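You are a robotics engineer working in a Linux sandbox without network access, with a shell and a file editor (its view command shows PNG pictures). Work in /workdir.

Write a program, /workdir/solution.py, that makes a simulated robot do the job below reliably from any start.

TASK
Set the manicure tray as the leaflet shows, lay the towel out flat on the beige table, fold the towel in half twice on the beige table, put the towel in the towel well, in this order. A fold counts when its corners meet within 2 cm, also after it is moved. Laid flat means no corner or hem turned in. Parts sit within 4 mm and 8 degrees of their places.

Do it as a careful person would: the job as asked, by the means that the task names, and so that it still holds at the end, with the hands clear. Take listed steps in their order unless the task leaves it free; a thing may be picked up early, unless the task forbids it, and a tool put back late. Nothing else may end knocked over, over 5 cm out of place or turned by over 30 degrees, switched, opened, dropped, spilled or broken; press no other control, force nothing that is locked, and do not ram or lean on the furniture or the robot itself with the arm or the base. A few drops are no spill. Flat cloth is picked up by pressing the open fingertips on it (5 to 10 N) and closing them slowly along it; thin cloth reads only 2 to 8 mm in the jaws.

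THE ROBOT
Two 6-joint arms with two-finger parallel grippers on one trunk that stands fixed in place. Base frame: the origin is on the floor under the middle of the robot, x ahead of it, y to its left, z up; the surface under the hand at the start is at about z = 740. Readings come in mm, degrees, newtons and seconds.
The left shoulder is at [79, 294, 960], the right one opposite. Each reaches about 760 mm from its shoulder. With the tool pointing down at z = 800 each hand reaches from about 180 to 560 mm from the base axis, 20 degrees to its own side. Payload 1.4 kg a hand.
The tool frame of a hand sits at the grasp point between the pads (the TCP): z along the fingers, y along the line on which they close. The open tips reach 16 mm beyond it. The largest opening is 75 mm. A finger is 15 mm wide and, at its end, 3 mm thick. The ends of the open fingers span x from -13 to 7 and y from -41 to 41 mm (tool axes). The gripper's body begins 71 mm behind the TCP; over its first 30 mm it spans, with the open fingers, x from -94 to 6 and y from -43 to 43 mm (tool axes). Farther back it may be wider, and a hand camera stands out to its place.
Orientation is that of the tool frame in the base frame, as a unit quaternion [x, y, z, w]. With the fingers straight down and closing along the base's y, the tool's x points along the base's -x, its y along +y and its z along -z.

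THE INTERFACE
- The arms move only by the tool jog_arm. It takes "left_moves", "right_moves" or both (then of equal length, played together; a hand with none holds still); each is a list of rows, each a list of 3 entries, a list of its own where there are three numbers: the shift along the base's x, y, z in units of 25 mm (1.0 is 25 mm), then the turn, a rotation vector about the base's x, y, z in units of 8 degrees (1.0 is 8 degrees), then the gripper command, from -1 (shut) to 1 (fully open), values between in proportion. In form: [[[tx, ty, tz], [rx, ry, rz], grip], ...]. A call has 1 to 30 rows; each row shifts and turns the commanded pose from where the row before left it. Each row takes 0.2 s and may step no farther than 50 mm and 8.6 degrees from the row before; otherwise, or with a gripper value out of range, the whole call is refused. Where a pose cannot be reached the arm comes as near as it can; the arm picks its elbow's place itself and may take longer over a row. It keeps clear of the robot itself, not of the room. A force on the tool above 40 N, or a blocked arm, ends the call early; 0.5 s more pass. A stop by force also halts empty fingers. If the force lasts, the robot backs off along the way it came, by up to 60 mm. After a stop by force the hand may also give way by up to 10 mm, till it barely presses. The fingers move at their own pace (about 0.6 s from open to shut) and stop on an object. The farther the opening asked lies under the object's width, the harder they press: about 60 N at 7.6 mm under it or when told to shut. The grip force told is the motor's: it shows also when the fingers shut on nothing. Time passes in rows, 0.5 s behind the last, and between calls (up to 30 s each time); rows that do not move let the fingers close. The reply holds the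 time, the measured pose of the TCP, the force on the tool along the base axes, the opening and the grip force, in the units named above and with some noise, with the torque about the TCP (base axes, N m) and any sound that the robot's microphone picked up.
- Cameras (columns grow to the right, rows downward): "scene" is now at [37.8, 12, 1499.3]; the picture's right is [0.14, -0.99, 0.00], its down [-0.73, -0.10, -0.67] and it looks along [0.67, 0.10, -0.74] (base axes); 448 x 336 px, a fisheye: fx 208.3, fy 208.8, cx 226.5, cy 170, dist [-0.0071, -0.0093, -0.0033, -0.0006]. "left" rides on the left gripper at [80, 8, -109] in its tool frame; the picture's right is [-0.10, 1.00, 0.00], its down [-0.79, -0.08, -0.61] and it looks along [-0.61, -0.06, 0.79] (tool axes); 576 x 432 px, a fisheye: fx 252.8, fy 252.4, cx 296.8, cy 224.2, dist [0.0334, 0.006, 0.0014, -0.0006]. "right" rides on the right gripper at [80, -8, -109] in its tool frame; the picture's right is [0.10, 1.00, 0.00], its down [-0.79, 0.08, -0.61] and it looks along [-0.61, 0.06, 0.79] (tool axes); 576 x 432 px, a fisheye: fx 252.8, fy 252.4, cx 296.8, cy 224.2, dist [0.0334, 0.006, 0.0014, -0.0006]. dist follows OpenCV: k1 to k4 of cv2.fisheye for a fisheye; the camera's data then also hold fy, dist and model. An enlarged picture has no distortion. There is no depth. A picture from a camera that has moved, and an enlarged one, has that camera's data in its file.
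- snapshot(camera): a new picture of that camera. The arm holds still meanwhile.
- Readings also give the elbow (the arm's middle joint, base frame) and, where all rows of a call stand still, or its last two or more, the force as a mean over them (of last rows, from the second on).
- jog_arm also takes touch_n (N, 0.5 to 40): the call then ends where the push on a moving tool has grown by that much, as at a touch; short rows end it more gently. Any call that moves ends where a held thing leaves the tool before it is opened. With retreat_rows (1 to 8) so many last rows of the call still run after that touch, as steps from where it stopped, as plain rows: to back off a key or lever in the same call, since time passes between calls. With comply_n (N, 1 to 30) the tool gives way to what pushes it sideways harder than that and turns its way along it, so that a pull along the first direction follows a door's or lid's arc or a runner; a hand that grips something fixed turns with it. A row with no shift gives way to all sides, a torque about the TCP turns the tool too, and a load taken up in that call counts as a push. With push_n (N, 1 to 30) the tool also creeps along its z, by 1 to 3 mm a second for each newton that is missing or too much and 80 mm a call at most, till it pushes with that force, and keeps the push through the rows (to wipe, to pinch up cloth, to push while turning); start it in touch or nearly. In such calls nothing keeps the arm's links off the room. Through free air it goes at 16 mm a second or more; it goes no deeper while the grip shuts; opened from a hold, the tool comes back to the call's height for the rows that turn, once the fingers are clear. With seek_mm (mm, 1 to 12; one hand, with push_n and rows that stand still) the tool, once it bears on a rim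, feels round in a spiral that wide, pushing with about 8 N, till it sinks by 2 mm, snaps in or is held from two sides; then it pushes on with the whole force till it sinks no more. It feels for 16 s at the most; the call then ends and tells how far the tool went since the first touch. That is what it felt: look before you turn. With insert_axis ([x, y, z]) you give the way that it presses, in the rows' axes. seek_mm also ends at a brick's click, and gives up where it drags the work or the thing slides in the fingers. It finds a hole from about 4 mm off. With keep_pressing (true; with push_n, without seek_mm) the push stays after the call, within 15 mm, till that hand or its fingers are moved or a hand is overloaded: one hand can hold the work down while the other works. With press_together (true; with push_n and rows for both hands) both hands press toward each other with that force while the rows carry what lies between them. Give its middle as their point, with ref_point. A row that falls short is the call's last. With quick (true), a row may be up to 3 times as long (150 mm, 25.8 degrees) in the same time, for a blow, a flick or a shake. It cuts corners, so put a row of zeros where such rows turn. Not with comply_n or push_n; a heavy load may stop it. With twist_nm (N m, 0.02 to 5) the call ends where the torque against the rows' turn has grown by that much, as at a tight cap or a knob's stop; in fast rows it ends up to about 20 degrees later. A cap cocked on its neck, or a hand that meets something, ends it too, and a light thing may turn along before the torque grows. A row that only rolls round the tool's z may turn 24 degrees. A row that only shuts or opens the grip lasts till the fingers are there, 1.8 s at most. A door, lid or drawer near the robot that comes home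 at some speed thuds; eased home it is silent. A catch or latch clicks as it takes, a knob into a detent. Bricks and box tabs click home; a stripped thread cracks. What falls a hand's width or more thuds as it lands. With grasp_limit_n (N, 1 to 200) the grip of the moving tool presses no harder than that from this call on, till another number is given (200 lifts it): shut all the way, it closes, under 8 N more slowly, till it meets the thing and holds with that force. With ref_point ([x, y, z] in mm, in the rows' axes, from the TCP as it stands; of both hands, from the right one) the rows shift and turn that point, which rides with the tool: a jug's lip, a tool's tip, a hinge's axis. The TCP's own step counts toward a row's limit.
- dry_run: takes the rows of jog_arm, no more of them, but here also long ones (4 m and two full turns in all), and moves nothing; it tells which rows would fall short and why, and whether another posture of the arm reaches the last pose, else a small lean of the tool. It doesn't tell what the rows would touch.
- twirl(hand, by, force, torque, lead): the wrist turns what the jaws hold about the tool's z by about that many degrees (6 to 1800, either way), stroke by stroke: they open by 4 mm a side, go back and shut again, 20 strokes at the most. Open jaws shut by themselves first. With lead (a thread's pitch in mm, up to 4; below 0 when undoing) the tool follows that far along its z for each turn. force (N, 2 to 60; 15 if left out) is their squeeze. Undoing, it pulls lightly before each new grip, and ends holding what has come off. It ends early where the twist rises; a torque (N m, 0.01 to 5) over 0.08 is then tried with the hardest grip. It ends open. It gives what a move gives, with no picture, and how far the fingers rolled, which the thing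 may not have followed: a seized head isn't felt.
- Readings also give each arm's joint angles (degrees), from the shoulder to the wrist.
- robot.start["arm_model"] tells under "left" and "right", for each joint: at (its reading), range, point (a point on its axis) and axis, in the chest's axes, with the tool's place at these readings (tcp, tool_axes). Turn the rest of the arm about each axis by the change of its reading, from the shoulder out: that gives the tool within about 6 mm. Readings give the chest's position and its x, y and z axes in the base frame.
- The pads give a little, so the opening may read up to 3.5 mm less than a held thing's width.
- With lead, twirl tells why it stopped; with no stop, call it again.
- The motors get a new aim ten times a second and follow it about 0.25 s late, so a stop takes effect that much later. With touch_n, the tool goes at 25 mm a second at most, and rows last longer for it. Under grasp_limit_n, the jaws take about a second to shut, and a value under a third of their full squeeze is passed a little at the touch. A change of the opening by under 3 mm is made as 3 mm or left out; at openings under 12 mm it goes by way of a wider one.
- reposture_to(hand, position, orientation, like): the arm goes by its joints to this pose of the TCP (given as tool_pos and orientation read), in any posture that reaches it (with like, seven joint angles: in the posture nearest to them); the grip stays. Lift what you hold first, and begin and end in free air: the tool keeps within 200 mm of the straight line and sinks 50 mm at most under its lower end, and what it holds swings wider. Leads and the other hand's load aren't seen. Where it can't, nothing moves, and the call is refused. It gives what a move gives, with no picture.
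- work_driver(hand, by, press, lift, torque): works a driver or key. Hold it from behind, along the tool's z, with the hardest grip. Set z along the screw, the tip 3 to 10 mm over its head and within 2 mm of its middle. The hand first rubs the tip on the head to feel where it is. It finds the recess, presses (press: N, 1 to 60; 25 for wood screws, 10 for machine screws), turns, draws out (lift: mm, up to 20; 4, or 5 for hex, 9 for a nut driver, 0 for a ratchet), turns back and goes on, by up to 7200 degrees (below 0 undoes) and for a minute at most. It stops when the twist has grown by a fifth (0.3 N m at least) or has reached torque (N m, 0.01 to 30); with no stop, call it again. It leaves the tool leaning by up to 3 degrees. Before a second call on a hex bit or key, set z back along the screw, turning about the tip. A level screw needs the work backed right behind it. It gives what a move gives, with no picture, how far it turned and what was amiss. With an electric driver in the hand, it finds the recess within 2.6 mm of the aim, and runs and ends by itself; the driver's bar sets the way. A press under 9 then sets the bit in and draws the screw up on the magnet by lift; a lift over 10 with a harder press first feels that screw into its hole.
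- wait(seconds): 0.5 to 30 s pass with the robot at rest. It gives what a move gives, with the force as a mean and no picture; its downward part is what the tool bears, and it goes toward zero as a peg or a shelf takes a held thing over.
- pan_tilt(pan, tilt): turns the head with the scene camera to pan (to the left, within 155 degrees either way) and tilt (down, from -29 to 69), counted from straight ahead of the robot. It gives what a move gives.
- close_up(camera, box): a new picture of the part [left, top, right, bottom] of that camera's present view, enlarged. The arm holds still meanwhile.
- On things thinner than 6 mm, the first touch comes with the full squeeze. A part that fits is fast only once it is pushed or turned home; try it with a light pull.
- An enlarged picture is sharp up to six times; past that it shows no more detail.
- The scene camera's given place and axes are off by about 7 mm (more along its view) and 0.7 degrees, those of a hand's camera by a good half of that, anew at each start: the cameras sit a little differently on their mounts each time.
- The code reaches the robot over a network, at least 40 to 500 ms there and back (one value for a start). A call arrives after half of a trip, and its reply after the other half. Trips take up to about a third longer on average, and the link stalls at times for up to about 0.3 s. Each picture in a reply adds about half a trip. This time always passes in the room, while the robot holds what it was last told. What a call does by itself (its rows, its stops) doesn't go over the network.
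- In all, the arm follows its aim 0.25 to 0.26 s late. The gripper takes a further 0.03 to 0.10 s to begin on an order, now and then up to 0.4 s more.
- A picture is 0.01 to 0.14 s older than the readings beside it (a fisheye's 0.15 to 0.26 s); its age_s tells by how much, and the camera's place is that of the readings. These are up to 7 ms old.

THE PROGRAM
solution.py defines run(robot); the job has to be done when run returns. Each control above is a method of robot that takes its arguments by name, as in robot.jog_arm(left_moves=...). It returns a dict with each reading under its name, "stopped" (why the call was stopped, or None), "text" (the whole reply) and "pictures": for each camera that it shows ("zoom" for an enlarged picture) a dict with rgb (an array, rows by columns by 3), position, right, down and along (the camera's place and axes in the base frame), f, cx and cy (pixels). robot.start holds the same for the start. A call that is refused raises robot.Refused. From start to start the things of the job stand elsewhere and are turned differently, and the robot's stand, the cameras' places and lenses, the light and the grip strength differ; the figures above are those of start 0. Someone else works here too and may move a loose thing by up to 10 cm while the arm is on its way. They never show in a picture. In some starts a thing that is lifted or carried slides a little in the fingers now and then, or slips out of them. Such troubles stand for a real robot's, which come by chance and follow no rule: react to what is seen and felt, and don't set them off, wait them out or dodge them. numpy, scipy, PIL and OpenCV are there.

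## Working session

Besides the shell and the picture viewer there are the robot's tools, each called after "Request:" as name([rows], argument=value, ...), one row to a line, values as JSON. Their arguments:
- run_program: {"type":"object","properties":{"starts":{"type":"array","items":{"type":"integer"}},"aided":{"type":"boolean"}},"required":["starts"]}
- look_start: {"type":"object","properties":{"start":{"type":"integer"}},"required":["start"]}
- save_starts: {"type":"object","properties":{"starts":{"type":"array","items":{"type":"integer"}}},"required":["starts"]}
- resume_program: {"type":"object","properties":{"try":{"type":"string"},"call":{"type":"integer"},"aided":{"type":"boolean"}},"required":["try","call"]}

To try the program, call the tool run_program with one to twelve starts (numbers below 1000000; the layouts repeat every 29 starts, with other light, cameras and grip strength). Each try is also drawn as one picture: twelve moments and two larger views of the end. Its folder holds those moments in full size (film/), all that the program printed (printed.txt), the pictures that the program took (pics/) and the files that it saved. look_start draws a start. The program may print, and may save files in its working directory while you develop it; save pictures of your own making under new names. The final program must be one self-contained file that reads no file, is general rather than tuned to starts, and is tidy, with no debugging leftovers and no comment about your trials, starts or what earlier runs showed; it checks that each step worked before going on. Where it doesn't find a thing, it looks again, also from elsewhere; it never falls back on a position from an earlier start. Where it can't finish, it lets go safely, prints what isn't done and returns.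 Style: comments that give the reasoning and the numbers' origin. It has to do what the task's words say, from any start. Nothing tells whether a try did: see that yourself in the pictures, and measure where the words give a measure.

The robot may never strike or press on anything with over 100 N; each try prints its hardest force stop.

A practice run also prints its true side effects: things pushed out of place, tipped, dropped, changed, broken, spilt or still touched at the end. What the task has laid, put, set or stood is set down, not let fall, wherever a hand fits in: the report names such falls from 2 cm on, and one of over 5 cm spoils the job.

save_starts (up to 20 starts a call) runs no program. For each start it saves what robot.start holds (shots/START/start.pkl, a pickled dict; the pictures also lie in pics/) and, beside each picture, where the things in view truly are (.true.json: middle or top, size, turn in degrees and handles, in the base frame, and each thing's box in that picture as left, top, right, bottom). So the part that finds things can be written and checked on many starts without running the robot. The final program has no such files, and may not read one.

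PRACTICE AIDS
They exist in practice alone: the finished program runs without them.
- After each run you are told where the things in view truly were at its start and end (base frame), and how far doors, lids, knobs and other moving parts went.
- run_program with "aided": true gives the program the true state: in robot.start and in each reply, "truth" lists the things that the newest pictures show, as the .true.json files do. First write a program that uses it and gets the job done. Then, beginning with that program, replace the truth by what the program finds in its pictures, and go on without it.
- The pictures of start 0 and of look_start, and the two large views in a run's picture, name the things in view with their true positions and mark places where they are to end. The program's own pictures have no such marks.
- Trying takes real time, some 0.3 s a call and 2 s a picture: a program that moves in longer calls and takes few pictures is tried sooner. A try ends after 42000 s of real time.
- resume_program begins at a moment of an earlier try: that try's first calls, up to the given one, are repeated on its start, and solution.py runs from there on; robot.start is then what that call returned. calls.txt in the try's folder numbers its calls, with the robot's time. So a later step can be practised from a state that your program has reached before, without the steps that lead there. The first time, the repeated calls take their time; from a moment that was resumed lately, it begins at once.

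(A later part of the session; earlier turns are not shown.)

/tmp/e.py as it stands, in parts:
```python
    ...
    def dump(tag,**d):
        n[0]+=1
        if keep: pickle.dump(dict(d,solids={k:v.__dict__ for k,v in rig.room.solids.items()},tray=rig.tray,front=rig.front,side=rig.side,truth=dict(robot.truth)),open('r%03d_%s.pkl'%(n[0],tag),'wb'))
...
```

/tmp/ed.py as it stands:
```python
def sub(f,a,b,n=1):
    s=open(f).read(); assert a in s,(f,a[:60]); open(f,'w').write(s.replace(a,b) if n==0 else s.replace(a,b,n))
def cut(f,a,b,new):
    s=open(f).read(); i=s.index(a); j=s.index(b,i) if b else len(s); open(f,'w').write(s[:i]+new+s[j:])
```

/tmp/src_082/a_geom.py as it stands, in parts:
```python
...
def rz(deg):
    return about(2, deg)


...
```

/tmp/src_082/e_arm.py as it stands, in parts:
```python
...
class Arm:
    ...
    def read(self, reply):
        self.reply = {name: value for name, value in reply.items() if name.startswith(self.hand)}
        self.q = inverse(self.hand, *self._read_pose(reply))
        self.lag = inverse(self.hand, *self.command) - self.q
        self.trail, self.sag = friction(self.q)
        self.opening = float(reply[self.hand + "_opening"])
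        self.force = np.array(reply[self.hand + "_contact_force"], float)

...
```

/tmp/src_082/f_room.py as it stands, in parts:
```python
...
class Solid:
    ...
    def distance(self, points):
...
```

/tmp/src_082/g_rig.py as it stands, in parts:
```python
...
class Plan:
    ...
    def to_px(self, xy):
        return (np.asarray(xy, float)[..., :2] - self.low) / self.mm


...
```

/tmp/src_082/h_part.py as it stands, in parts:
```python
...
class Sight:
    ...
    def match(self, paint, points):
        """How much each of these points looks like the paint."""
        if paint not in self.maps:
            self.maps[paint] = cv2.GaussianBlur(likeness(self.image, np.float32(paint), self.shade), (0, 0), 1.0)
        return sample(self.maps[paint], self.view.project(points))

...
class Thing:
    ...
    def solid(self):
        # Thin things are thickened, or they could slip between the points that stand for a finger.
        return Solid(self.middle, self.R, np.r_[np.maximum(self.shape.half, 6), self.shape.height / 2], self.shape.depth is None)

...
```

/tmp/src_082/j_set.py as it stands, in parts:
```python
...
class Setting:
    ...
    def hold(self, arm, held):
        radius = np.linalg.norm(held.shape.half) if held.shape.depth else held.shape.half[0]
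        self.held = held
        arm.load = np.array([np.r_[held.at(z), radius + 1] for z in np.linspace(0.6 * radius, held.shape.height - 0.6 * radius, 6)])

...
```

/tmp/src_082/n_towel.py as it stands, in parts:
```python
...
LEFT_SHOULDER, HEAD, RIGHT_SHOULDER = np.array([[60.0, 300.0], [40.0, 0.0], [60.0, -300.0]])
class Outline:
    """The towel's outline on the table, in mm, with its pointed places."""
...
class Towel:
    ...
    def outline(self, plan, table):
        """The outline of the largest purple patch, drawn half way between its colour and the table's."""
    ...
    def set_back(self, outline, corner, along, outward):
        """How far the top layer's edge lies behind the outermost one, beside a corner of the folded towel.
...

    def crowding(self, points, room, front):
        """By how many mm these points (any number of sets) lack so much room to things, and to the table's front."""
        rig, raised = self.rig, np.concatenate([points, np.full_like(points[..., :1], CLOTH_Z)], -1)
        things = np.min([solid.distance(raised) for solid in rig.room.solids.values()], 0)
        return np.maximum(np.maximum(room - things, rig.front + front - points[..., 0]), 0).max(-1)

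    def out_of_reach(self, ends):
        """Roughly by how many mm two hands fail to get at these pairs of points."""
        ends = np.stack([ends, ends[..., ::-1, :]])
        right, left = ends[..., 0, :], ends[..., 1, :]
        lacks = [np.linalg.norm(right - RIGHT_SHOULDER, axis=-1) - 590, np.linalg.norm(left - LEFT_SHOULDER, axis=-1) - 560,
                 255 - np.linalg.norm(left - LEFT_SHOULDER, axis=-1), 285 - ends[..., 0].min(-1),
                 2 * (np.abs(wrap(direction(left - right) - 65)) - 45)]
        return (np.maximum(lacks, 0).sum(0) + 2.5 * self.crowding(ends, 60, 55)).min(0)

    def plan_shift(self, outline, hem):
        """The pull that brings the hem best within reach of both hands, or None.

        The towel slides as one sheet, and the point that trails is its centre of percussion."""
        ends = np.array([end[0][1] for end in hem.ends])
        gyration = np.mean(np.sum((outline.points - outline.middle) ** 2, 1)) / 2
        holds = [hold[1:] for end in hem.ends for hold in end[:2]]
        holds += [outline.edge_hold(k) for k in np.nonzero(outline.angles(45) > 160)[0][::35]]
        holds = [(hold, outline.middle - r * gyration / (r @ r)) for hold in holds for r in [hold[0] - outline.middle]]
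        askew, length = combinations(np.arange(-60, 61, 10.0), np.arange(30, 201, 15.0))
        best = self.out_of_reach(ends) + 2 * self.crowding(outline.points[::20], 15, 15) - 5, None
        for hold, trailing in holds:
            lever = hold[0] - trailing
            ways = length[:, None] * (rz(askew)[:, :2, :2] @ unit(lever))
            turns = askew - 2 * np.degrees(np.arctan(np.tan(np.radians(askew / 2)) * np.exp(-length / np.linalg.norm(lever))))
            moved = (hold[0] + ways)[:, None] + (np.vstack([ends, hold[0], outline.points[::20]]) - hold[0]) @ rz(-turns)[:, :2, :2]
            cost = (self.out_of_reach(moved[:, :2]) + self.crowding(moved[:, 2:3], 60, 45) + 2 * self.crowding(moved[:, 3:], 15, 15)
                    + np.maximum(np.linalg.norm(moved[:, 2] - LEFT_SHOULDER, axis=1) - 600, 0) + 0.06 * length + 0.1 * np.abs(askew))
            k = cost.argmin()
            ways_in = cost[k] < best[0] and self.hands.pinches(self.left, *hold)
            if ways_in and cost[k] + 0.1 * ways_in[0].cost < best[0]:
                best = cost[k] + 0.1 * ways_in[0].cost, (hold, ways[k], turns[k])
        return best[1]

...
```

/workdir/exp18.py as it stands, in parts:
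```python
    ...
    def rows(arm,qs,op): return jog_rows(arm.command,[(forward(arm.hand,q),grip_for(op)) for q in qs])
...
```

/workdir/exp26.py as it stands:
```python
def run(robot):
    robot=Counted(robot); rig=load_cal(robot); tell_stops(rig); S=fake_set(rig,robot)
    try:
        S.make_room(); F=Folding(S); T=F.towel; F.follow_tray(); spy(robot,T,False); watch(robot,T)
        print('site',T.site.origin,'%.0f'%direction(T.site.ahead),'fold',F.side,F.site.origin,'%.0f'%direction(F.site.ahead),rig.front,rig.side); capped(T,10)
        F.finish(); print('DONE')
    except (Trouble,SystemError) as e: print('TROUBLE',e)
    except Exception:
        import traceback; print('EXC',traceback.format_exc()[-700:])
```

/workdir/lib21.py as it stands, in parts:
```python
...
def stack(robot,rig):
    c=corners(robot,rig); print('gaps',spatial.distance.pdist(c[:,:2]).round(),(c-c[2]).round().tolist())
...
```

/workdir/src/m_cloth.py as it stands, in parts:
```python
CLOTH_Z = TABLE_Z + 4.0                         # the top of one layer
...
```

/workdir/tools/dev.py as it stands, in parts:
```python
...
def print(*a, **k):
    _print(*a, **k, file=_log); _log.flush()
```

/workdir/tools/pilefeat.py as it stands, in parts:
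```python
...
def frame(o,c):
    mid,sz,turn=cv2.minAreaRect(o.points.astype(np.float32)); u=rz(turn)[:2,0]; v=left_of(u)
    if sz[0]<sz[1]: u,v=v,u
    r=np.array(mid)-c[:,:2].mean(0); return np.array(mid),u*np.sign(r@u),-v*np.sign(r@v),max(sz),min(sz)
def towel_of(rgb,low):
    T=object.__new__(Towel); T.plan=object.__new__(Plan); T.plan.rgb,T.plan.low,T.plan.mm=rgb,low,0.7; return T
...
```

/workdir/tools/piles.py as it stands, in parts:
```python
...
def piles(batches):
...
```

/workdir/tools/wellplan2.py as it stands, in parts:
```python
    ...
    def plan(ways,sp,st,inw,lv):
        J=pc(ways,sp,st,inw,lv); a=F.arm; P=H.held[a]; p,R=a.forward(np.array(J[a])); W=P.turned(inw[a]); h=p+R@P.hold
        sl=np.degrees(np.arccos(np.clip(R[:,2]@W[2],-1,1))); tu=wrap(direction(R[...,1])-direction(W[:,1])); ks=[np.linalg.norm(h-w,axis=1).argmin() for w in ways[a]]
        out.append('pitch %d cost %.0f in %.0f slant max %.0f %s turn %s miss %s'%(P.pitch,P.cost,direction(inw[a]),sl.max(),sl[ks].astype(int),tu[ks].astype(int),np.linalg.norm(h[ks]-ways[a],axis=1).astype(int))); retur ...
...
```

```bash
cd /workdir && sed -n 1,120p src/f_room.py; cat tools/replay.py; ls runs/084_start243 runs/084_start243/pics | head -30
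```

```text
def hand_shape():
    """Spheres (x, y, z, radius; tool axes) over the shut gripper, and how each moves as it opens.

    A finger is a wedge: its back edge slants to x = -94 and it thickens from 3 to 33 mm."""
    spheres = []
    for z, back in ((16, -9), (8, -14), (-1, -21), (-10, -30), (-19, -40), (-28, -52), (-37, -70), (-46, -94), (-57, -94)):
        for x in np.linspace(back, 6, int((6 - back) / 13) + 2):
            spheres += [(x, side * y, z, 0, side) for y in (0, 3 + 0.4 * (16 - z)) for side in (-0.5, 0.5)]
    spheres = [(x, 2 * y, z, r, side) for x, y, z, r, side in spheres]
    spheres += [(x, y, -73, 14, 0) for x in (-82, -56, -30, -6) for y in (-33, -11, 11, 33)]       # rail
    spheres += [(-44, 0, z, 31, 0) for z in (-100, -130, -160)] + [(-82, 0, -100, 18, 0)]          # motors
    spheres += [(x, 0, -124, 12, 0) for x in (10, 35, 60)] + [(88, y, -120, 17, 0) for y in (-8, 8)]  # camera
    return np.array(spheres, float)


HAND_SHAPE = hand_shape()
LOW_THINGS = ("board", "file holder", "pusher holder", "tray")


def arm_shapes(arm, joints, opening):
    """Spheres over the hand, what it carries and the links, for each set of joint angles.

    The centres come twice: where they truly are, and where the robot reads them to be."""
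    own = np.vstack([HAND_SHAPE[:, :3] + HAND_SHAPE[:, 4:] * [0, opening, 0], arm.load[:, :3]])
    both = np.array([joints, np.subtract(joints, arm.fix[:6])])
    p, R, (shoulder, elbow, joint, wrist, outward) = forward(arm.hand, both, links=True)
    links = [wrist + 35 * outward, wrist + 62 * outward, joint, joint + 45 * outward, (shoulder + 2 * elbow) / 3]
    links += [elbow + t * (joint - elbow) for t in (0.0, 0.2, 0.4, 0.6, 0.8)]
    centres = np.concatenate([own @ np.swapaxes(R, -1, -2) + p[..., None, :], np.stack(links, -2)], -2)
    centres[0] = centres[0] @ arm.foot[0].T + arm.foot[1]
    return centres, np.r_[HAND_SHAPE[:, 3], arm.load[:, 3], 36, 36, 44, 36, 44, 52, 48, 44, 42, 42]


def gaps_to(solids, centres, radii):
    gaps, middles = np.full(len(centres), 999.0), centres[:, :len(HAND_SHAPE)].mean(1)
    for solid in solids:
        # The whole hand lies within 170 mm of its middle; farther things can only meet the links.
        near = solid.distance(middles) < 230
        gaps = np.minimum(gaps, (solid.distance(centres[:, -10:]) - radii[-10:]).min(1))
        if near.any():
            gaps[near] = np.minimum(gaps[near], (solid.distance(centres[near]) - radii).min(1))
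    return gaps


def gaps_between(shapes, other):
    """Gaps from many postures of one arm to one of the other, less 10 mm for their sway.

    The robot's self-check keeps a hand some 20 to 30 mm farther off the other arm's links."""
    def coarse(centres, radii):
        # Every fifth of the fingers' points will do for this.
        some = (radii > 0) | (np.arange(len(radii)) % 5 == 0)
        return centres[..., some, :], (radii + np.r_[np.zeros(len(radii) - 10), [16] * 5, [26] * 5])[some]

    (own, radii), (far, far_radii) = coarse(*shapes), coarse(*other)
    apart = [(spatial.distance.cdist(a.reshape(-1, 3), b) - far_radii).min(1) for a, b in zip(own, far)]
    return (np.min(apart, 0).reshape(-1, len(radii)) - radii).min(1) - 10


def nearness(gaps):
    """Cost of coming near things; under 6 mm it outweighs all else."""
    return 0.04 * np.clip(25 - gaps, 0, None) ** 2 + 1000 * (gaps < 6)


def strain(arm, joints):
    """Cost of coming near the joints' limits."""
    return 0.15 * np.clip(10 - arm.margin(np.asarray(joints)), 0, None) ** 2


class Solid:
    """A box, or a cylinder about its own z, that the arms keep clear of."""

    def __init__(self, centre, R, half, cylinder=False):
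        self.centre, self.R, self.half, self.cylinder = np.array(centre, float), R, np.array(half, float), cylinder

    def distance(self, points):
        d = np.abs((points - self.centre) @ self.R)
        if self.cylinder:
            d = np.stack([np.hypot(d[..., 0], d[..., 1]) - self.half[0], d[..., 2] - self.half[2]], -1)
        else:
            d = d - self.half
        return np.linalg.norm(np.maximum(d, 0), axis=-1) + np.minimum(d.max(-1), 0)


def upright_box(low, high):
    return Solid((np.array(low) + high) / 2, np.eye(3), (np.array(high) - low) / 2)


class Room:
    """What stands around the arms, and ways between it."""

    def __init__(self, arms):
        self.arms = arms
        self.solids = {}
        self.caution = 0.0
        # The robot's own beam, mast and arm feet, as far as its self-check keeps an arm off them.
        self.body = [upright_box([-100, -440, 745], [163, 440, 856]), Solid([10, 0, 1200], np.eye(3), [63, 63, 400], True)]
        self.body += [Solid([60, 300 * side, 920], np.eye(3), [60, 60, 75], True) for side in SIDE.values()]

    @contextlib.contextmanager
    def careful(self, mm):
        """Meanwhile every gap counts as so much less; for ways that the self-check has refused."""
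        self.caution = mm
        try:
            yield
        finally:
            self.caution = 0.0

    def floor(self, points, margin):
        """Height of the table, or of the low things on it, under these points; edges count margin mm wider."""
        height = np.full(points.shape[:-1], TABLE_Z)
        for name in LOW_THINGS:
            if name in self.solids:
                solid = self.solids[name]
                own = (points[..., :2] - solid.centre[:2]) @ solid.R[:2, :2]
                height[(np.abs(own) < solid.half[:2] + margin).all(-1)] = solid.centre[2] + solid.half[2]
                if name == "tray":
                    height[(np.abs(own - WELL_CENTRE) < WELL_HALF - margin).all(-1)] = TABLE_Z + TRAY_FLOOR
        return height
# rig and outline of a recorded look, on an ideal robot
__name__='x'
exec(open('/workdir/tools/plan_test.py').read())
_dev=open('/workdir/tools/dev.py').read(); exec(_dev[:_dev.index('_log = open')])
import glob
def at_look(batch,n,k):
    d=f'/workdir/runs/{batch}_start{n}'; cks=sorted((f for f in glob.glob(d+'/ck_[0-9]*.pkl')),key=lambda f:int(f.split('ck_')[1][:-4]))
    m=M2(n%29); rig=unflat(pickle.load(open(cks[k],'rb'))[1],m,{}); a,b=rig.arms.values(); a.other,b.other=b,a
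    for h,a in rig.arms.items(): m.pose[h]=a.command=forward(h,a.to_reading(rig.rest_joints(h))); a.read(m.rep())
    t=pickle.load(open(sorted(glob.glob(d+'/t[0-9][0-9].pkl'))[k],'rb'))
    return m,rig,Outline(t[2]),t[3]
runs/084_start243:
calls.txt
film
film.png
pics
printed.txt
solution.py

runs/084_start243/pics:
000_left.json
000_left.png
000_right.json
000_right.png
000_scene.json
000_scene.png
010_scene.json
010_scene.png
011_zoom.json
011_zoom.png
016_left.json
016_left.png
020_left.json
020_left.png
025_left.json
025_left.png
030_left.json
030_left.png
034_left.json
034_left.png
039_left.json
```

```bash
cd /workdir && cat tools/build.py; cat exp39.py lib39.py | head -80; cat tools/tpics.py; cat tools/f3.py
```

```text
import sys,glob,zlib,base64
# build.py experiment.py [checkpoint.pkl]
s=''.join(open(f).read() for f in sorted(glob.glob('/workdir/src/[a-y]_*.py')))+open('/workdir/tools/dev.py').read()
s+='\nSTATE=%r\n'%(base64.b64encode(zlib.compress(open(sys.argv[2],'rb').read())) if len(sys.argv)>2 else None)
s+=open(sys.argv[1]).read()
compile(s,'solution.py','exec')
open('/workdir/solution.py','w').write(s)
import symtable,builtins
top=symtable.symtable(s,'s','exec'); names={x.get_name() for x in top.get_symbols() if x.is_assigned() or x.is_imported() or x.is_namespace()}|set(dir(builtins))
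def walk(t):
    for x in t.get_symbols():
        if x.is_global() and x.is_referenced() and x.get_name() not in names: print('UNDEFINED',x.get_name(),'in',t.get_name())
    for c in t.get_children(): walk(c)
walk(top)
def run(robot):
    V=[('S0',dict()),('S30',dict(shift=30)),('Sp',dict(shift=15,release='pin')),('Hp',dict(edge=0,shift=15,release='pin'))]
    k=int(robot.start['left_tool_pos'][0]*10)%4
    trial(robot,(V*3)[k:k+3]+[('WS',dict(shift=15)),('WH',dict(edge=0,shift=15,release='pin'))],True)
def side_cam(T,xy):
    a=T.right; best=None
    for d in (230,270,320):
        for z in (800,840,880,920):
            for off in (0,-25,25,-45):
                h=a.heading(xy)+off; p=at(xy-d*rz(h)[:2,0],z); q=a.inverse(p,tool_R(h,75))
                if a.margin(q)>3 and T.rig.room.gaps(a,[q],10.,ORDER)[0]>15: return T.rig.room.travel(a,q,10.,skip=ORDER)
def sidepic(T,xy,tag,z=790):
    a=T.right; v=a.look(); s=125
    im=a.look_closely(v,at(xy,z)+np.array([[s,0,0],[-s,0,0],[0,s,0],[0,-s,0]]),0).rgb
    im=cv2.resize(im[::-1,::-1] if v.R[2,1]>0 else im,(440,440*im.shape[0]//im.shape[1]),interpolation=cv2.INTER_AREA); cv2.putText(im,tag,(3,14),0,.5,(255,255,255),1)
    _n[0]+=1; cv2.imwrite('s%02d.png'%_n[0],im[...,::-1])
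def state(robot,T,o,order=None):
    c=corners(robot,T.rig); mid,sz,turn=cv2.minAreaRect(o.points.astype(np.float32)); u=rz(turn)[:2,0]; v=left_of(u)
    if sz[0]<sz[1]: u,v=v,u
    r=np.array(mid)-c[:,:2].mean(0); A=np.c_[u*np.sign(r@u),-v*np.sign(r@v)]
    order=np.argsort(c[:,2]) if order is None else order
    return order,(c[order[1:]]-c[order[0]])[:,:2]@A,spatial.distance.pdist(c[:,:2]).max(),np.array(mid),A.T,np.sort(sz)[::-1]
import copy
def unpinch(T,xy,inward,floor,force=3.,wide=72.):
    H=T.hands; a=T.left; p=H.held[a]; q=copy.copy(p); q.xy=xy; q.R=p.turned(inward); q.inward=q.R@p.R.T@p.inward; q.floor=floor
    ws=list(np.arange(a.opening+3,wide,5.))+[wide]*2
    P,R=q.pose(a.opening); way=a.commands(a.solve(line([a.pose(),(P,R)],5.0))); push=a.pressing([0,0,-force])
    q2=copy.copy(q); poses=[]
    for k,w in enumerate(ws):
        q2.skim=LAYER*q.layers*min(1,k/4); poses.append(q2.pose(w))
    run=a.commands(a.solve(poses),a.inverse(P,R))
    drive({a:(way+[way[-1]+push*k for k in (.5,1)]+[c+push for c in run],[a.grip]*(2+len(way))+[grip_for(w) for w in ws])})
    H.held.pop(a); P,R=a.pose(); a.through([(P+20*UP,R),(P+65*UP,R)],step=10.)
def transfer(T,S,pic,goal,leads,floor,edge=1,shift=0.,D=58.,release='drop',drop=36.):
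    _,_,_,m,A,sz=S; H=T.hands; a=T.left
    inward=A[0] if edge==0 else -A[1]; across=A[1] if edge==0 else -A[0]; L=sz[edge]; hand=np.sign(across@left_of(inward))
    lever,hang=L/2-D,L-D; hold=m-lever*inward+shift*across,inward,D+15,4.7,10; landings=[]
    for lead in leads or [-inward]:
        g=goal+shift*hand*left_of(-lead)
        way=[at(g+(lever-back*hang)*lead,floor+up*hang+drop) for back,up in LANDING]; way[0][2]=floor+hang+92
        end=max(way[1:],key=lambda point: np.linalg.norm(point[:2]-LEFT_SHOULDER)),-lead
        landings.append((min((p.cost for p in H.pinches(a,*hold,end)),default=np.inf)+25*len(landings),way,end))
    landings.sort(key=lambda l:l[0])
    if landings[0][0]>150: raise Trouble('no pinch')
    p=H.take(a,*hold,landings[0][2]); w=a.opening; pic('pinched %.1f'%w); over=hold[0]+.6*hang*inward
    H.carry({a:[at(hold[0]+10*inward,TABLE_Z+50),at(over,TABLE_Z+hang+15),at(over,TABLE_Z+hang+90)]},14,{a:inward},2); pic('lifted',850)
    for _,way,(_,inw) in landings:
        with contextlib.suppress(NoWay):
            H.carry({a:way[:1]},14,{a:inw},2); H.carry({a:way[1:]},12,{a:inw},2,exact=True); pic('down'); miss=(H.holding(a)-way[-1]).round().astype(int).tolist()
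            if release=='pin': unpinch(T,way[-1][:2],inw,floor)
            else: H.let_go({a:-inw},*((72.,) if release=='wide' else ()))
            return 'w %.1f pitch %d cost %.0f'%(w,p.pitch,p.cost)+(' lead %d %s'%(round(-inw@leads[0]),miss) if leads else '')
    raise Trouble('no way')
def series(robot,F,variants,pics):
    T=F.towel; o=T.look(); S=state(robot,T,o); spot=S[3]; print('START',S[1].round().astype(int).tolist(),'%.0f'%S[2],S[5].round())
    for name,k in variants:
        well=name[0]=='W'; on=pics and not well
        def pic(tag,z=790):
            if on: sidepic(T,T.hands.holding(T.left)[:2] if T.hands.held else spot,name+' '+tag,z)
            elif pics: film(T.rig,tag)
        if on:
            with contextlib.suppress(Trouble): side_cam(T,S[3])
        lw=-F.to_holes if k.get('edge',1) else left_of(F.to_holes)
        where=(F.well,[lw,-lw],TABLE_Z+TRAY_FLOOR) if well else (spot,None,TABLE_Z)
        try: note=transfer(T,S,pic,*where,**k); pic('after')
        except Trouble as e:
            note='TROUBLE %s'%str(e)[:80]; T.put_down()
            if 'no pinch' in note: print('VAR',name,note); continue
        T.last=name; o=T.look(); N=state(robot,T,o,S[0])
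        print('VAR',name,'delta',(N[1]-S[1]).round().astype(int).tolist(),'gap %.0f -> %.0f'%(S[2],N[2]),N[5].round(),'top',robot.truth['towel']['top_z'],'miss',((N[3]-where[0])@N[4].T).round(),note,'t %d'%robot.t); S=N
        if S[2]>45 or well: break
_choose3=Folding.choose
def _choose4(F,*a):
    r=_choose3(F,*a)
    if F.folds==2: raise KeyError
    return r
Folding.choose=_choose4
def trial(robot,V,pics):
    robot=Counted(robot); rig=load_cal(robot); tell_stops(rig); S=fake_set(rig,robot)
    try:
# tpics.py out batch start:lastN ...   towel zooms of unaided runs
import sys,glob,json,cv2,numpy as np
rows=[]
for a in sys.argv[3:]:
    s,n=a.split(':'); fs=sorted(glob.glob(f'/workdir/runs/{sys.argv[2]}_start{s}/pics/*_zoom.png'),key=lambda f:int(f.split('/')[-1].split('_')[0])); L=[]
    for f in fs:
        if json.load(open(f[:-3]+'json'))['position'][2]<1400: continue
        im=cv2.imread(f); c=np.log(im.astype(float)+8); m=np.minimum(c[...,0]-c[...,1],3*(c[...,2]-c[...,1])+.3)>.12
        if m.mean()>.11 and (not L or im.shape!=L[-1][1].shape or np.abs(cv2.blur(im,(9,9)).astype(float)-cv2.blur(L[-1][1],(9,9))).mean()>4): L.append((f,im))
    print(s,[f.split('/')[-1][:-9] for f,_ in L][:40])
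    lo,hi=(map(int,n.split('/')) if '/' in n else (-int(n),None))
    for f,im in L[lo:hi]:
        k=330/max(im.shape[:2]); im=cv2.resize(im,None,fx=k,fy=k,interpolation=cv2.INTER_AREA); o=np.zeros((330,330,3),np.uint8); o[:im.shape[0],:im.shape[1]]=im; cv2.putText(o,s+' '+f.split('/')[-1][:-9],(3,14),0,.5,(255,255,255),1); rows.append(o)
rows+=[rows[0]*0]*(-len(rows)%4); cv2.imwrite(sys.argv[1],np.vstack([np.hstack(rows[i:i+4]) for i in range(0,len(rows),4)]))
import sys
src=open('/workdir/tools/comp.py').read(); exec(src[:src.index('rows=[]')])
for b in sys.argv[1:]:
  R=[]
  for p in piles([b]):
    if p[2]=='second_fold' and pdist(p[6][:,:2]).max()<90:
        m,s,a=cv2.minAreaRect(p[5].astype(np.float32)); a=np.radians(a+90*(s[1]>s[0])); ax=np.array([np.cos(a),np.sin(a)]); c=p[6]; r=comp(c,np.array(m),ax)
        R.append((r[4:].mean()-r[3]/2,r[1:3].mean()-r[0]/2,pdist(c[:,:2]).max()))
  if R:
    R=np.array(R); sol=open(glob.glob('/workdir/runs/%s_*/solution.py'%b)[0]).read(); f=sol[sol.index('def second_fold(self'):]; f=f[:f.index('def put_in')]
    print(b,'pinned' if 'set_down' in f else 'drop','e',' '.join('%d/%d'%(round(x),round(y)) for x,y,_ in R),'| gaps',np.sort(R[:,2]).round().astype(int))
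```

```bash
cd /workdir && python - <<'E'
import sys; sys.path.insert(0,'/tmp')
from ed import *
f='src/n_towel.py'
cut(f,"    def crowding(self, points, room, front):","    def out_of_reach",'''    def room_at(self, points):
        """How far these points on the table are from things."""
        raised = np.concatenate([points, np.full_like(points[..., :1], CLOTH_Z)], -1)
        return np.min([solid.distance(raised) for solid in self.rig.room.solids.values()], 0)

    def crowding(self, points, room, front):
        """By how many mm these points (any number of sets) lack so much room to things, and to the table's front."""
        return np.maximum(np.maximum(room - self.room_at(points), self.rig.front + front - points[..., 0]), 0).max(-1)

''')
sub(f,'''            moved = (hold[0] + ways)[:, None] + (np.vstack([ends, hold[0], outline.points[::20]]) - hold[0]) @ rz(-turns)[:, :2, :2]
''','''            points = np.vstack([ends, hold[0], outline.points[::20]])
            moved = (hold[0] + ways)[:, None] + (points - hold[0]) @ rz(-turns)[:, :2, :2]
''')
sub(f,'''            k = cost.argmin()
            ways_in''','''            # Cloth that is dragged against a thing pushes it along, most of all the bunch round the fingers.
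            least = np.minimum(self.room_at(points) - 2, np.where(np.arange(len(points)) == 2, 45, 5))
            cost[(self.room_at(np.stack([moved, (moved + points) / 2])) < least).any((0, 2))] = np.inf
            k = cost.argmin()
            ways_in''')
E
cat tools/comp.py; ls tools; for b in $(ls runs | cut -c1-3 | uniq | tail -32); do echo -n "$b:$(cat runs/${b}_*/log.txt 2>/dev/null | grep -c '^put_in_well call')/$(cat runs/${b}_*/log.txt 2>/dev/null| grep -c '^second_fold call')/$(cat runs/${b}_*/log.txt 2>/dev/null| grep -c '^VAR') "; done
```

```text
# layer offsets (toward the hems' end, toward the open side) of A (2nd), D (3rd), C (top) from the bottom corner
import sys,glob,re,pickle,numpy as np,cv2
from scipy.spatial.distance import pdist
exec(open('/workdir/tools/piles.py').read())
def comp(c,m,ax):
    b=c[:,2].argmin(); A={0:3,3:0,1:2,2:1}[b]; C=b^1; D=(b+2)%4; r=c[:,:2].mean(0)-m
    u=ax*np.sign(ax@r); v=np.array([-ax[1],ax[0]]); v=v*np.sign(v@r)
    return ((c[[A,D,C],:2]-c[b,:2])@np.c_[u,v]).T.ravel()
def show(tag,rows):
    for n,r,g in rows: print('%-16s end A D C %s  side A D C %s  gap %.0f'%(n,r[:3].round().astype(int),r[3:].round().astype(int),g))
    R=np.array([r for _,r,_ in rows]); print(tag,'mean',R.mean(0).round(1),'sd',R.std(0).round(1),'gap %.1f'%np.mean([g for *_,g in rows]))
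rows=[]
for l in open('/workdir/ends.txt'):
    v=l.split()
    if v[0] in sys.argv[1:]:
        w=np.array(v[2:],float); c=w[3:].reshape(4,3); a=np.radians(w[0]); rows.append((v[1],comp(c,w[1:3],np.array([np.cos(a),np.sin(a)])),pdist(c[:,:2]).max()))
if rows: show('ENDS',rows)
P={'second_fold':[],'put_in_well':[]}
for d,k,t,rgb,low,pts,c in piles(sys.argv[1:]):
    if pdist(c[:,:2]).max()>45 or t not in P: continue
    m,s,a=cv2.minAreaRect(pts.astype(np.float32)); a=np.radians(a+90*(s[1]>s[0])); P[t].append((d+':'+k,comp(c,np.array(m),np.array([np.cos(a),np.sin(a)])),pdist(c[:,:2]).max()))
for t in P:
    if P[t]: show(t,P[t])
S={(n[:-3],int(n[-2:])):r for n,r,g in P['second_fold']}; Dl=[r-S[n[:-3],int(n[-2:])-1] for n,r,g in P['put_in_well'] if (n[:-3],int(n[-2:])-1) in S]
if Dl: print('transfer mean',np.mean(Dl,0).round(1),'sd',np.std(Dl,0).round(1))
after.py
build.py
chain.py
ck.py
common.py
comp.py
comp2.py
deltas.py
dev.py
devcloth.py
dumps.py
eg.py
endgap.py
f1.py
f2.py
f3.py
first.py
fold2.py
gaps.py
holds.py
kin0.py
lost.py
ls.py
mix.py
mock.py
mont.py
pick.py
pilefeat.py
piles.py
plan_test.py
potplan.py
recal.py
refind.py
replay.py
rows.py
t1.py
t10.py
t11.py
t12.py
t13.py
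t14.py
t2.py
t3.py
t4.py
t5.py
t6.py
t7.py
t8.py
t9.py
tpics.py
tr.py
wd.py
wellplan.py
wellplan2.py
052:0/0/0 053:6/4/0 054:0/2/0 055:0/0/0 056:0/0/0 057:0/0/0 058:0/0/0 059:10/10/0 060:11/11/0 061:9/9/0 062:0/0/0 063:0/0/0 064:0/0/0 065:0/0/0 066:0/0/0 067:0/0/0 068:6/12/0 069:9/9/0 070:11/11/12 071:0/0/0 072:0/0/1 073:0/0/3 074:0/0/2 075:0/0/0 076:19/11/52 078:10/11/0 079:9/10/38 080:11/10/0 081:9/9/50 082:16/12/0 083:9/12/0 084:0/0/0 
```

```bash
cd /workdir && cat tools/piles.py tools/pilefeat.py; python - <<'E'
exec(open('/workdir/tools/piles.py').read())
import collections
P=list(piles(['%03d'%b for b in range(53,84)]))
print(collections.Counter(p[2] for p in P).most_common(40))
E
```

```text
# all recorded piles: (dir, index, tag, rgb, low, points, corners)
import glob,pickle,re,numpy as np
def piles(batches):
    out=[]
    for d in sorted(sum((glob.glob('/workdir/runs/%s_*'%b) for b in batches),[])):
        try: tags=[l.split()[0] for l in open(d+'/log.txt') if re.match(r'\S+ call \d+ t \d+ \[\[',l)]
        except OSError: continue
        fs=sorted(glob.glob(d+'/t[0-9][0-9].pkl'))
        if len(fs)!=len(tags): continue
        for f,t in zip(fs,tags):
            if t in ('second_fold','put_in_well','H0','H20','H38'): out.append((d.split('/')[-1],f[-6:-4],t)+pickle.load(open(f,'rb')))
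    return out
exec(open('/workdir/tools/replay.py').read()); exec(open('/workdir/tools/piles.py').read())
def frame(o,c):
    mid,sz,turn=cv2.minAreaRect(o.points.astype(np.float32)); u=rz(turn)[:2,0]; v=left_of(u)
    if sz[0]<sz[1]: u,v=v,u
    r=np.array(mid)-c[:,:2].mean(0); return np.array(mid),u*np.sign(r@u),-v*np.sign(r@v),max(sz),min(sz)
def towel_of(rgb,low):
    T=object.__new__(Towel); T.plan=object.__new__(Plan); T.plan.rgb,T.plan.low,T.plan.mm=rgb,low,0.7; return T
if len(sys.argv)>1:
  rows=[]
  for d,k,t,rgb,low,pts,c in piles(sys.argv[1:]):
    o=Outline(pts); m,a,w,L,W=frame(o,c); T=towel_of(rgb,low); corner=m-L/2*a+W/2*w
    try: s=T.set_back(o,corner,a,w),T.set_back(o,corner,-w,-a)-1
    except Exception: s=(99,99)
    order=np.argsort(c[:,2]); rel=(c[order,:2]-corner)@np.c_[-w,a]; rel-=rel.min(0)
    rows.append((spatial.distance.pdist(c[:,:2]).max(),'%s %s %-6s side %4.0f end %4.0f L %.0f W %.0f fill %.3f | side %s end %s'%(d,k,t[:6],*s,L,W,o.area/L/W,rel[:,0].round().astype(int),rel[:,1].round().astype(int)),t))
  for g,r,t in sorted(rows):
    if (t=='second_fold')==bool(os.environ.get('F2')): print('%3.0f'%g,r)
[('put_in_well', 145), ('second_fold', 143), ('H20', 23), ('H0', 17), ('H38', 15)]
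```

```bash
cd /workdir && python tools/build.py exp26.py; cat > tools/pset.py <<'E'
# dataset of all recorded twice-folded piles
import glob,pickle,re,numpy as np,cv2
from scipy.spatial.distance import pdist
out=[]
for d in sorted(glob.glob('/workdir/runs/0[5-9]*')+glob.glob('/workdir/runs/1*')):
    try: tags=[l.split()[0] for l in open(d+'/log.txt') if re.match(r'\S+ call \d+ t \d+ \[\[',l)]
    except OSError: continue
    fs=sorted(glob.glob(d+'/t[0-9][0-9].pkl'))
    if len(fs)!=len(tags): continue
    last=None
    for f,t in zip(fs,tags):
        rgb,low,pts,c=pickle.load(open(f,'rb'))
        sz=np.sort(cv2.minAreaRect(pts.astype(np.float32))[1])[::-1]
        if pdist(c[:,:2]).max()<70 and np.abs(sz-[182,142]).max()<24 and not (last is not None and np.abs(last-c).max()<1.5):
            out.append((d.split('/')[-1],f[-6:-4],t,rgb,low,pts,c))
        last=c
pickle.dump(out,open('/tmp/pset.pkl','wb'))
import collections; print(len(out),collections.Counter(p[2] for p in out))
E
python tools/pset.py; cat > tools/pj.py <<'E'
import sys; A=sys.argv[1:]; sys.argv=sys.argv[:1]
exec(open('/workdir/tools/pilefeat.py').read())
P=pickle.load(open('/tmp/pset.pkl','rb')); rows=[]
for d,k,t,rgb,low,pts,c in P:
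    o=Outline(pts); m,a,w,L,W=frame(o,c); T=towel_of(rgb,low); corner=m-L/2*a+W/2*w
    try: s=T.set_back(o,corner,a,w),T.set_back(o,corner,-w,-a)-1
    except Exception: s=(99,99)
    j=max(np.linalg.norm(np.maximum(s,0))-.5,200*(1-o.area/L/W)); size=max(abs(L-182),abs(W-142))
    rows.append((spatial.distance.pdist(c[:,:2]).max(),j,size,t=='put_in_well' or t[0]=='W',int(d[:3])))
R=np.array(rows,float)
for well in (0,1):
    S=R[R[:,3]==well]; print('well' if well else 'table',len(S),'bad',(S[:,0]>20).sum())
    for th in (14,15,16,17,18,19,20,22):
        ok=(S[:,1]<th)&(S[:,2]<=14); print('  th',th,'accept',ok.sum(),'of them >20:',(S[ok,0]>20).sum(),'>22:',(S[ok,0]>22).sum(),' good rejected',((~ok)&(S[:,0]<=20)).sum())
E
python tools/pj.py
```

```text
UNDEFINED load_cal in run
UNDEFINED tell_stops in run
UNDEFINED fake_set in run
UNDEFINED spy in run
UNDEFINED watch in run
UNDEFINED capped in run
369 Counter({'second_fold': 140, 'put_in_well': 115, 'H20': 17, 'Hp': 16, 'H0': 14, 'H38': 13, 'WH': 9, 'H35d': 9, 'H35p': 9, 'Dd': 7, 'Dp': 6, 'Sp': 4, 'S30': 3, 'S0': 2, 'WS': 2, 'draw_out': 1, 'None': 1, 'Pp': 1})
table 243 bad 80
  th 14 accept 54 of them >20: 5 >22: 3  good rejected 114
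  th 15 accept 78 of them >20: 8 >22: 5  good rejected 93
  th 16 accept 102 of them >20: 11 >22: 7  good rejected 72
  th 17 accept 127 of them >20: 15 >22: 8  good rejected 51
  th 18 accept 140 of them >20: 15 >22: 8  good rejected 38
  th 19 accept 162 of them >20: 22 >22: 13  good rejected 23
  th 20 accept 167 of them >20: 23 >22: 14  good rejected 19
  th 22 accept 191 of them >20: 33 >22: 20  good rejected 5
well 126 bad 51
  th 14 accept 38 of them >20: 9 >22: 4  good rejected 46
  th 15 accept 56 of them >20: 17 >22: 11  good rejected 36
  th 16 accept 72 of them >20: 21 >22: 12  good rejected 24
  th 17 accept 80 of them >20: 22 >22: 13  good rejected 17
  th 18 accept 92 of them >20: 25 >22: 14  good rejected 8
  th 19 accept 100 of them >20: 30 >22: 17  good rejected 5
  th 20 accept 105 of them >20: 34 >22: 20  good rejected 4
  th 22 accept 113 of them >20: 40 >22: 25  good rejected 2
```

```bash
cd /workdir && cat > tools/pshow.py <<'E'
import sys; A=sys.argv[1:]; sys.argv=sys.argv[:1]
exec(open('/workdir/tools/pilefeat.py').read())
P=pickle.load(open('/tmp/pset.pkl','rb')); ims=[]
for d,k,t,rgb,low,pts,c in P:
    o=Outline(pts); m,a,w,L,W=frame(o,c); T=towel_of(rgb,low); corner=m-L/2*a+W/2*w
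    try: s=T.set_back(o,corner,a,w),T.set_back(o,corner,-w,-a)-1
    except Exception: s=(99,99)
    j=max(np.linalg.norm(np.maximum(s,0))-.5,200*(1-o.area/L/W)); size=max(abs(L-182),abs(W-142)); g=spatial.distance.pdist(c[:,:2]).max(); well=t=='put_in_well' or t[0]=='W'; b=int(d[:3])
    if eval(A[0]):
        u,v=np.meshgrid(np.arange(105,-105,-.7),np.arange(-85,85,.7),indexing='ij'); q=m+u[...,None]*a+v[...,None]*w
        im=cv2.remap(rgb,T.plan.to_px(q).astype(np.float32),None,cv2.INTER_LINEAR).astype(float); med=np.median(im[80:200,60:180].mean(-1)); im=np.clip((im/med)**1.6*140,0,255).astype(np.uint8)
        for n,p in enumerate(c[np.argsort(c[:,2])]):
            p=p[:2]+(p[:2]-HEAD)*(p[2]-743)/750; cv2.circle(im,(int(((p-m)@w+85)/.7),int((105-(p-m)@a)/.7)),2,[(255,0,0),(255,255,0),(0,255,0),(0,255,255)][n],-1)
        cv2.putText(im,'%s g%.0f j%.0f %.0fx%.0f'%(d[:3]+':'+d[9:],g,j,L,W),(3,12),0,.42,(0,0,0),1); ims.append(im[...,::-1])
print(len(ims)); ims=ims[-18:]; ims+=[ims[0]*0]*(-len(ims)%6); cv2.imwrite('v/m.png',np.vstack([np.hstack(ims[i:i+6]) for i in range(0,len(ims),6)]))
E
python tools/pshow.py "well and g>20 and j<20"
```

```text
34
```

View /workdir/v/m.png

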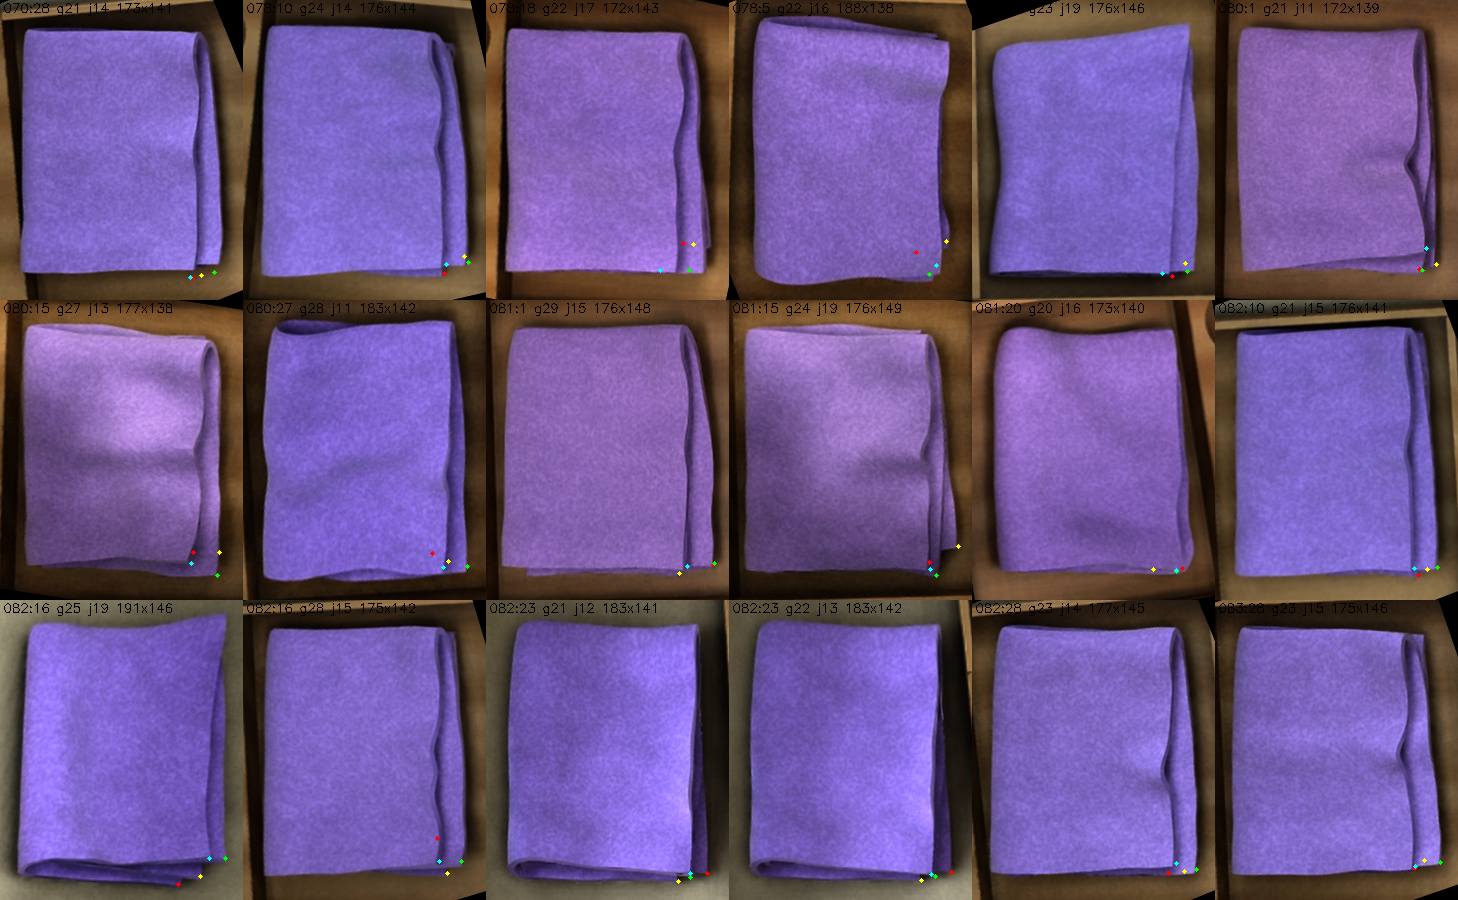

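```bash
cd /workdir && python tools/comp.py 082 083 084 | cut -c1-110; cat tools/tr.py | head -30
```

```text
238              end A D C [ 1 13 -1]  side A D C [14 11  8]  gap 17
239              end A D C [ -5   0 -19]  side A D C [14 16 13]  gap 23
240              end A D C [-8 10 -4]  side A D C [13  5  8]  gap 20
241              end A D C [-2  3 -6]  side A D C [10 14  2]  gap 16
242              end A D C [-4 -2 -3]  side A D C [ 6 17 -1]  gap 18
243              end A D C [-4 -5 -8]  side A D C [12  8  8]  gap 13
244              end A D C [-3 -4 -4]  side A D C [ 9 12 -6]  gap 18
245              end A D C [ 3  4 -5]  side A D C [12 16  2]  gap 17
246              end A D C [-4  5 -1]  side A D C [ 9  0 -2]  gap 13
247              end A D C [-4 11 -8]  side A D C [15  2  2]  gap 20
248              end A D C [ -4  -5 -12]  side A D C [11 22 13]  gap 23
249              end A D C [-4  1 -7]  side A D C [ 7  8 -6]  gap 16
ENDS mean [-3.2  2.5 -6.4 11.2 10.9  3.4] sd [2.7 5.8 4.9 2.8 6.4 6.2] gap 17.6
082_start1:05    end A D C [-6  1 -7]  side A D C [14 12  4]  gap 15
082_start10:05   end A D C [-2 -2 -7]  side A D C [ 6 11 -3]  gap 15
082_start15:05   end A D C [-6  3 -7]  side A D C [16  8  6]  gap 17
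082_start16:05   end A D C [ -4 -15 -18]  side A D C [ 9 21  8]  gap 26
082_start18:05   end A D C [-6  2  0]  side A D C [ 9  9 -4]  gap 14
082_start2:05    end A D C [ -5 -10 -17]  side A D C [ 6 17  4]  gap 19
082_start20:05   end A D C [-4 -1 -6]  side A D C [9 8 0]  gap 10
082_start22:05   end A D C [-1 -1 -5]  side A D C [ 6  6 -1]  gap 8
082_start23:05   end A D C [-8 -4 -5]  side A D C [16  6  6]  gap 17
082_start27:06   end A D C [-7  4 -7]  side A D C [13 10  2]  gap 15
082_start28:05   end A D C [ -2  -2 -13]  side A D C [10 19  8]  gap 19
082_start9:05    end A D C [-4  3 -5]  side A D C [13 10  0]  gap 13
083_start10:05   end A D C [-2  1  1]  side A D C [ 4  8 -7]  gap 15
083_start16:05   end A D C [-1 -1 -8]  side A D C [ 3  9 -6]  gap 17
083_start18:05   end A D C [-8 -1 -3]  side A D C [ 8  3 -1]  gap 11
083_start2:05    end A D C [-10   0  -4]  side A D C [ 6  3 -4]  gap 13
083_start20:05   end A D C [ 0  0 -2]  side A D C [ 8 13  1]  gap 13
083_start22:05   end A D C [-2  7  0]  side A D C [ 8  5 -3]  gap 11
083_start23:05   end A D C [-7  0 -4]  side A D C [14  3  5]  gap 16
083_start28:05   end A D C [-3 -7 -7]  side A D C [ 9 18  4]  gap 19
083_start9:05    end A D C [-4 10  3]  side A D C [13  5  1]  gap 17
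second_fold mean [-4.4 -0.7 -5.7  9.6  9.7  1. ] sd [2.7 5.3 5.2 3.7 5.2 4.4] gap 15.3
082_start1:06    end A D C [ 0  4 -3]  side A D C [10 13  7]  gap 14
082_start10:06   end A D C [ -6 -11 -13]  side A D C [ 8 17  3]  gap 21
082_start15:06   end A D C [-7  9 -2]  side A D C [13  7  5]  gap 17
082_start16:06   end A D C [ -4 -12 -11]  side A D C [11 22  7]  gap 25
082_start16:07   end A D C [20  9  8]  side A D C [13 27 14]  gap 28
082_start18:06   end A D C [-7 -1 -2]  side A D C [15 16  3]  gap 17
082_start2:06    end A D C [ -4 -10 -11]  side A D C [ 6 12 -4]  gap 15
082_start20:06   end A D C [-3 -3 -4]  side A D C [11  8 -6]  gap 17
082_start22:06   end A D C [-4 -4 -5]  side A D C [12  7 -3]  gap 15
082_start23:06   end A D C [-5  0 -1]  side A D C [18  8  8]  gap 19
082_start23:07   end A D C [6 6 6]  side A D C [-20 -11 -11]  gap 21
082_start23:08   end A D C [6 6 5]  side A D C [-21 -13 -11]  gap 22
082_start23:09   end A D C [-7 -3 -2]  side A D C [18  6  4]  gap 20
082_start27:07   end A D C [-4  7 -4]  side A D C [8 4 6]  gap 12
082_start28:06   end A D C [ -3  -7 -14]  side A D C [13 22 10]  gap 23
082_start9:06    end A D C [-4  9  5]  side A D C [ 8  5 -7]  gap 18
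083_start10:06   end A D C [0 1 1]  side A D C [ 7 12 -4]  gap 16
083_start16:06   end A D C [-2 -2 -5]  side A D C [ 3  9 -6]  gap 15
083_start18:06   end A D C [-4 -4 -7]  side A D C [12 13 10]  gap 13
083_start2:06    end A D C [-4  7  2]  side A D C [  6   0 -11]  gap 18
083_start20:06   end A D C [ 0 -3 -5]  side A D C [ 7 11 -6]  gap 16
083_start22:06   end A D C [-5  4  1]  side A D C [ 9  2 -6]  gap 17
083_start23:06   end A D C [-9 -2 -4]  side A D C [15  3  2]  gap 17
083_start28:06   end A D C [-8 -9 -8]  side A D C [ 8 21  5]  gap 23
083_start9:06    end A D C [-2 10 -1]  side A D C [12  0  0]  gap 17
put_in_well mean [-2.4  0.1 -3.   8.1  8.8  0.4] sd [5.8 6.7 5.6 9.2 9.3 7.2] gap 18.2
transfer mean [ 0.4 -0.1  1.4  0.5  0.3 -0.3] sd [3.  4.  4.1 3.  4.2 5. ]
import sys
src=open('/workdir/tools/comp.py').read(); exec(src[:src.index('rows=[]')])
wrap=lambda a,p=360:(a+p/2)%p-p/2
L=piles(sys.argv[1:]); out=[]
for p,q in zip(L,L[1:]):
    if p[0]==q[0] and p[2]=='second_fold' and q[2]=='put_in_well' and pdist(q[6][:,:2]).max()<45 and q[6][:,2].min()>747:
        r=[];ang=[];M=[]
        for x in (p,q):
            m,s,a=cv2.minAreaRect(x[5].astype(np.float32)); a=np.radians(a+90*(s[1]>s[0])); ax=np.array([np.cos(a),np.sin(a)]); c=x[6]; r.append(comp(c,np.array(m),ax)); rr=c[:,:2].mean(0)-m; u=ax*np.sign(ax@rr); side=np.sign(u[0]*rr[1]-u[1]*rr[0]); ang.append(np.degrees(np.arctan2(u[1],u[0]))); M.append(m)
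        log=open('/workdir/runs/%s/log.txt'%p[0]).read(); pin=re.findall(r'L 4.7.*tilt (\d+) -> ([\d.]+)\n  let \[\'. (.*?)\'\] \[\[(.*?)\]\].*\n(?:   setdown.*\n)*(  DROPPED)?',log)[0]
        import glob; ck=sorted(glob.glob('/workdir/runs/%s/ck_[0-9]*.pkl'%p[0]),key=lambda f:int(f.split('ck_')[1][:-4]))[-1]; st=pickle.load(open(ck,'rb'))[1]
        def find(o):
            if isinstance(o,dict):
                if 'tray' in o and isinstance(o['tray'],np.ndarray): return o['tray']
                o=list(o.values())
            if isinstance(o,(list,tuple)):
                for v in o:
                    t=find(v)
                    if t is not None: return t
        tray=find(st); d=r[1]-r[0]
        out.append((d[4:].mean(),'%-12s side %+d dside %5.1f dend %5.1f | before side %5.1f end %5.1f | turn %4.0f skew %4.0f pitch %s w %s %s %s'%(p[0],side,d[4:].mean(),d[1:3].mean(),r[0][4:].mean()-r[0][3]/2,r[0][1:3].mean()-r[0][0]/2,side*wrap(ang[1]-ang[0]),side*wrap(ang[1]-tray[2],180),pin[0],pin[1],pin[2],pin[4])))
for _,l in sorted(out): print(l)
```

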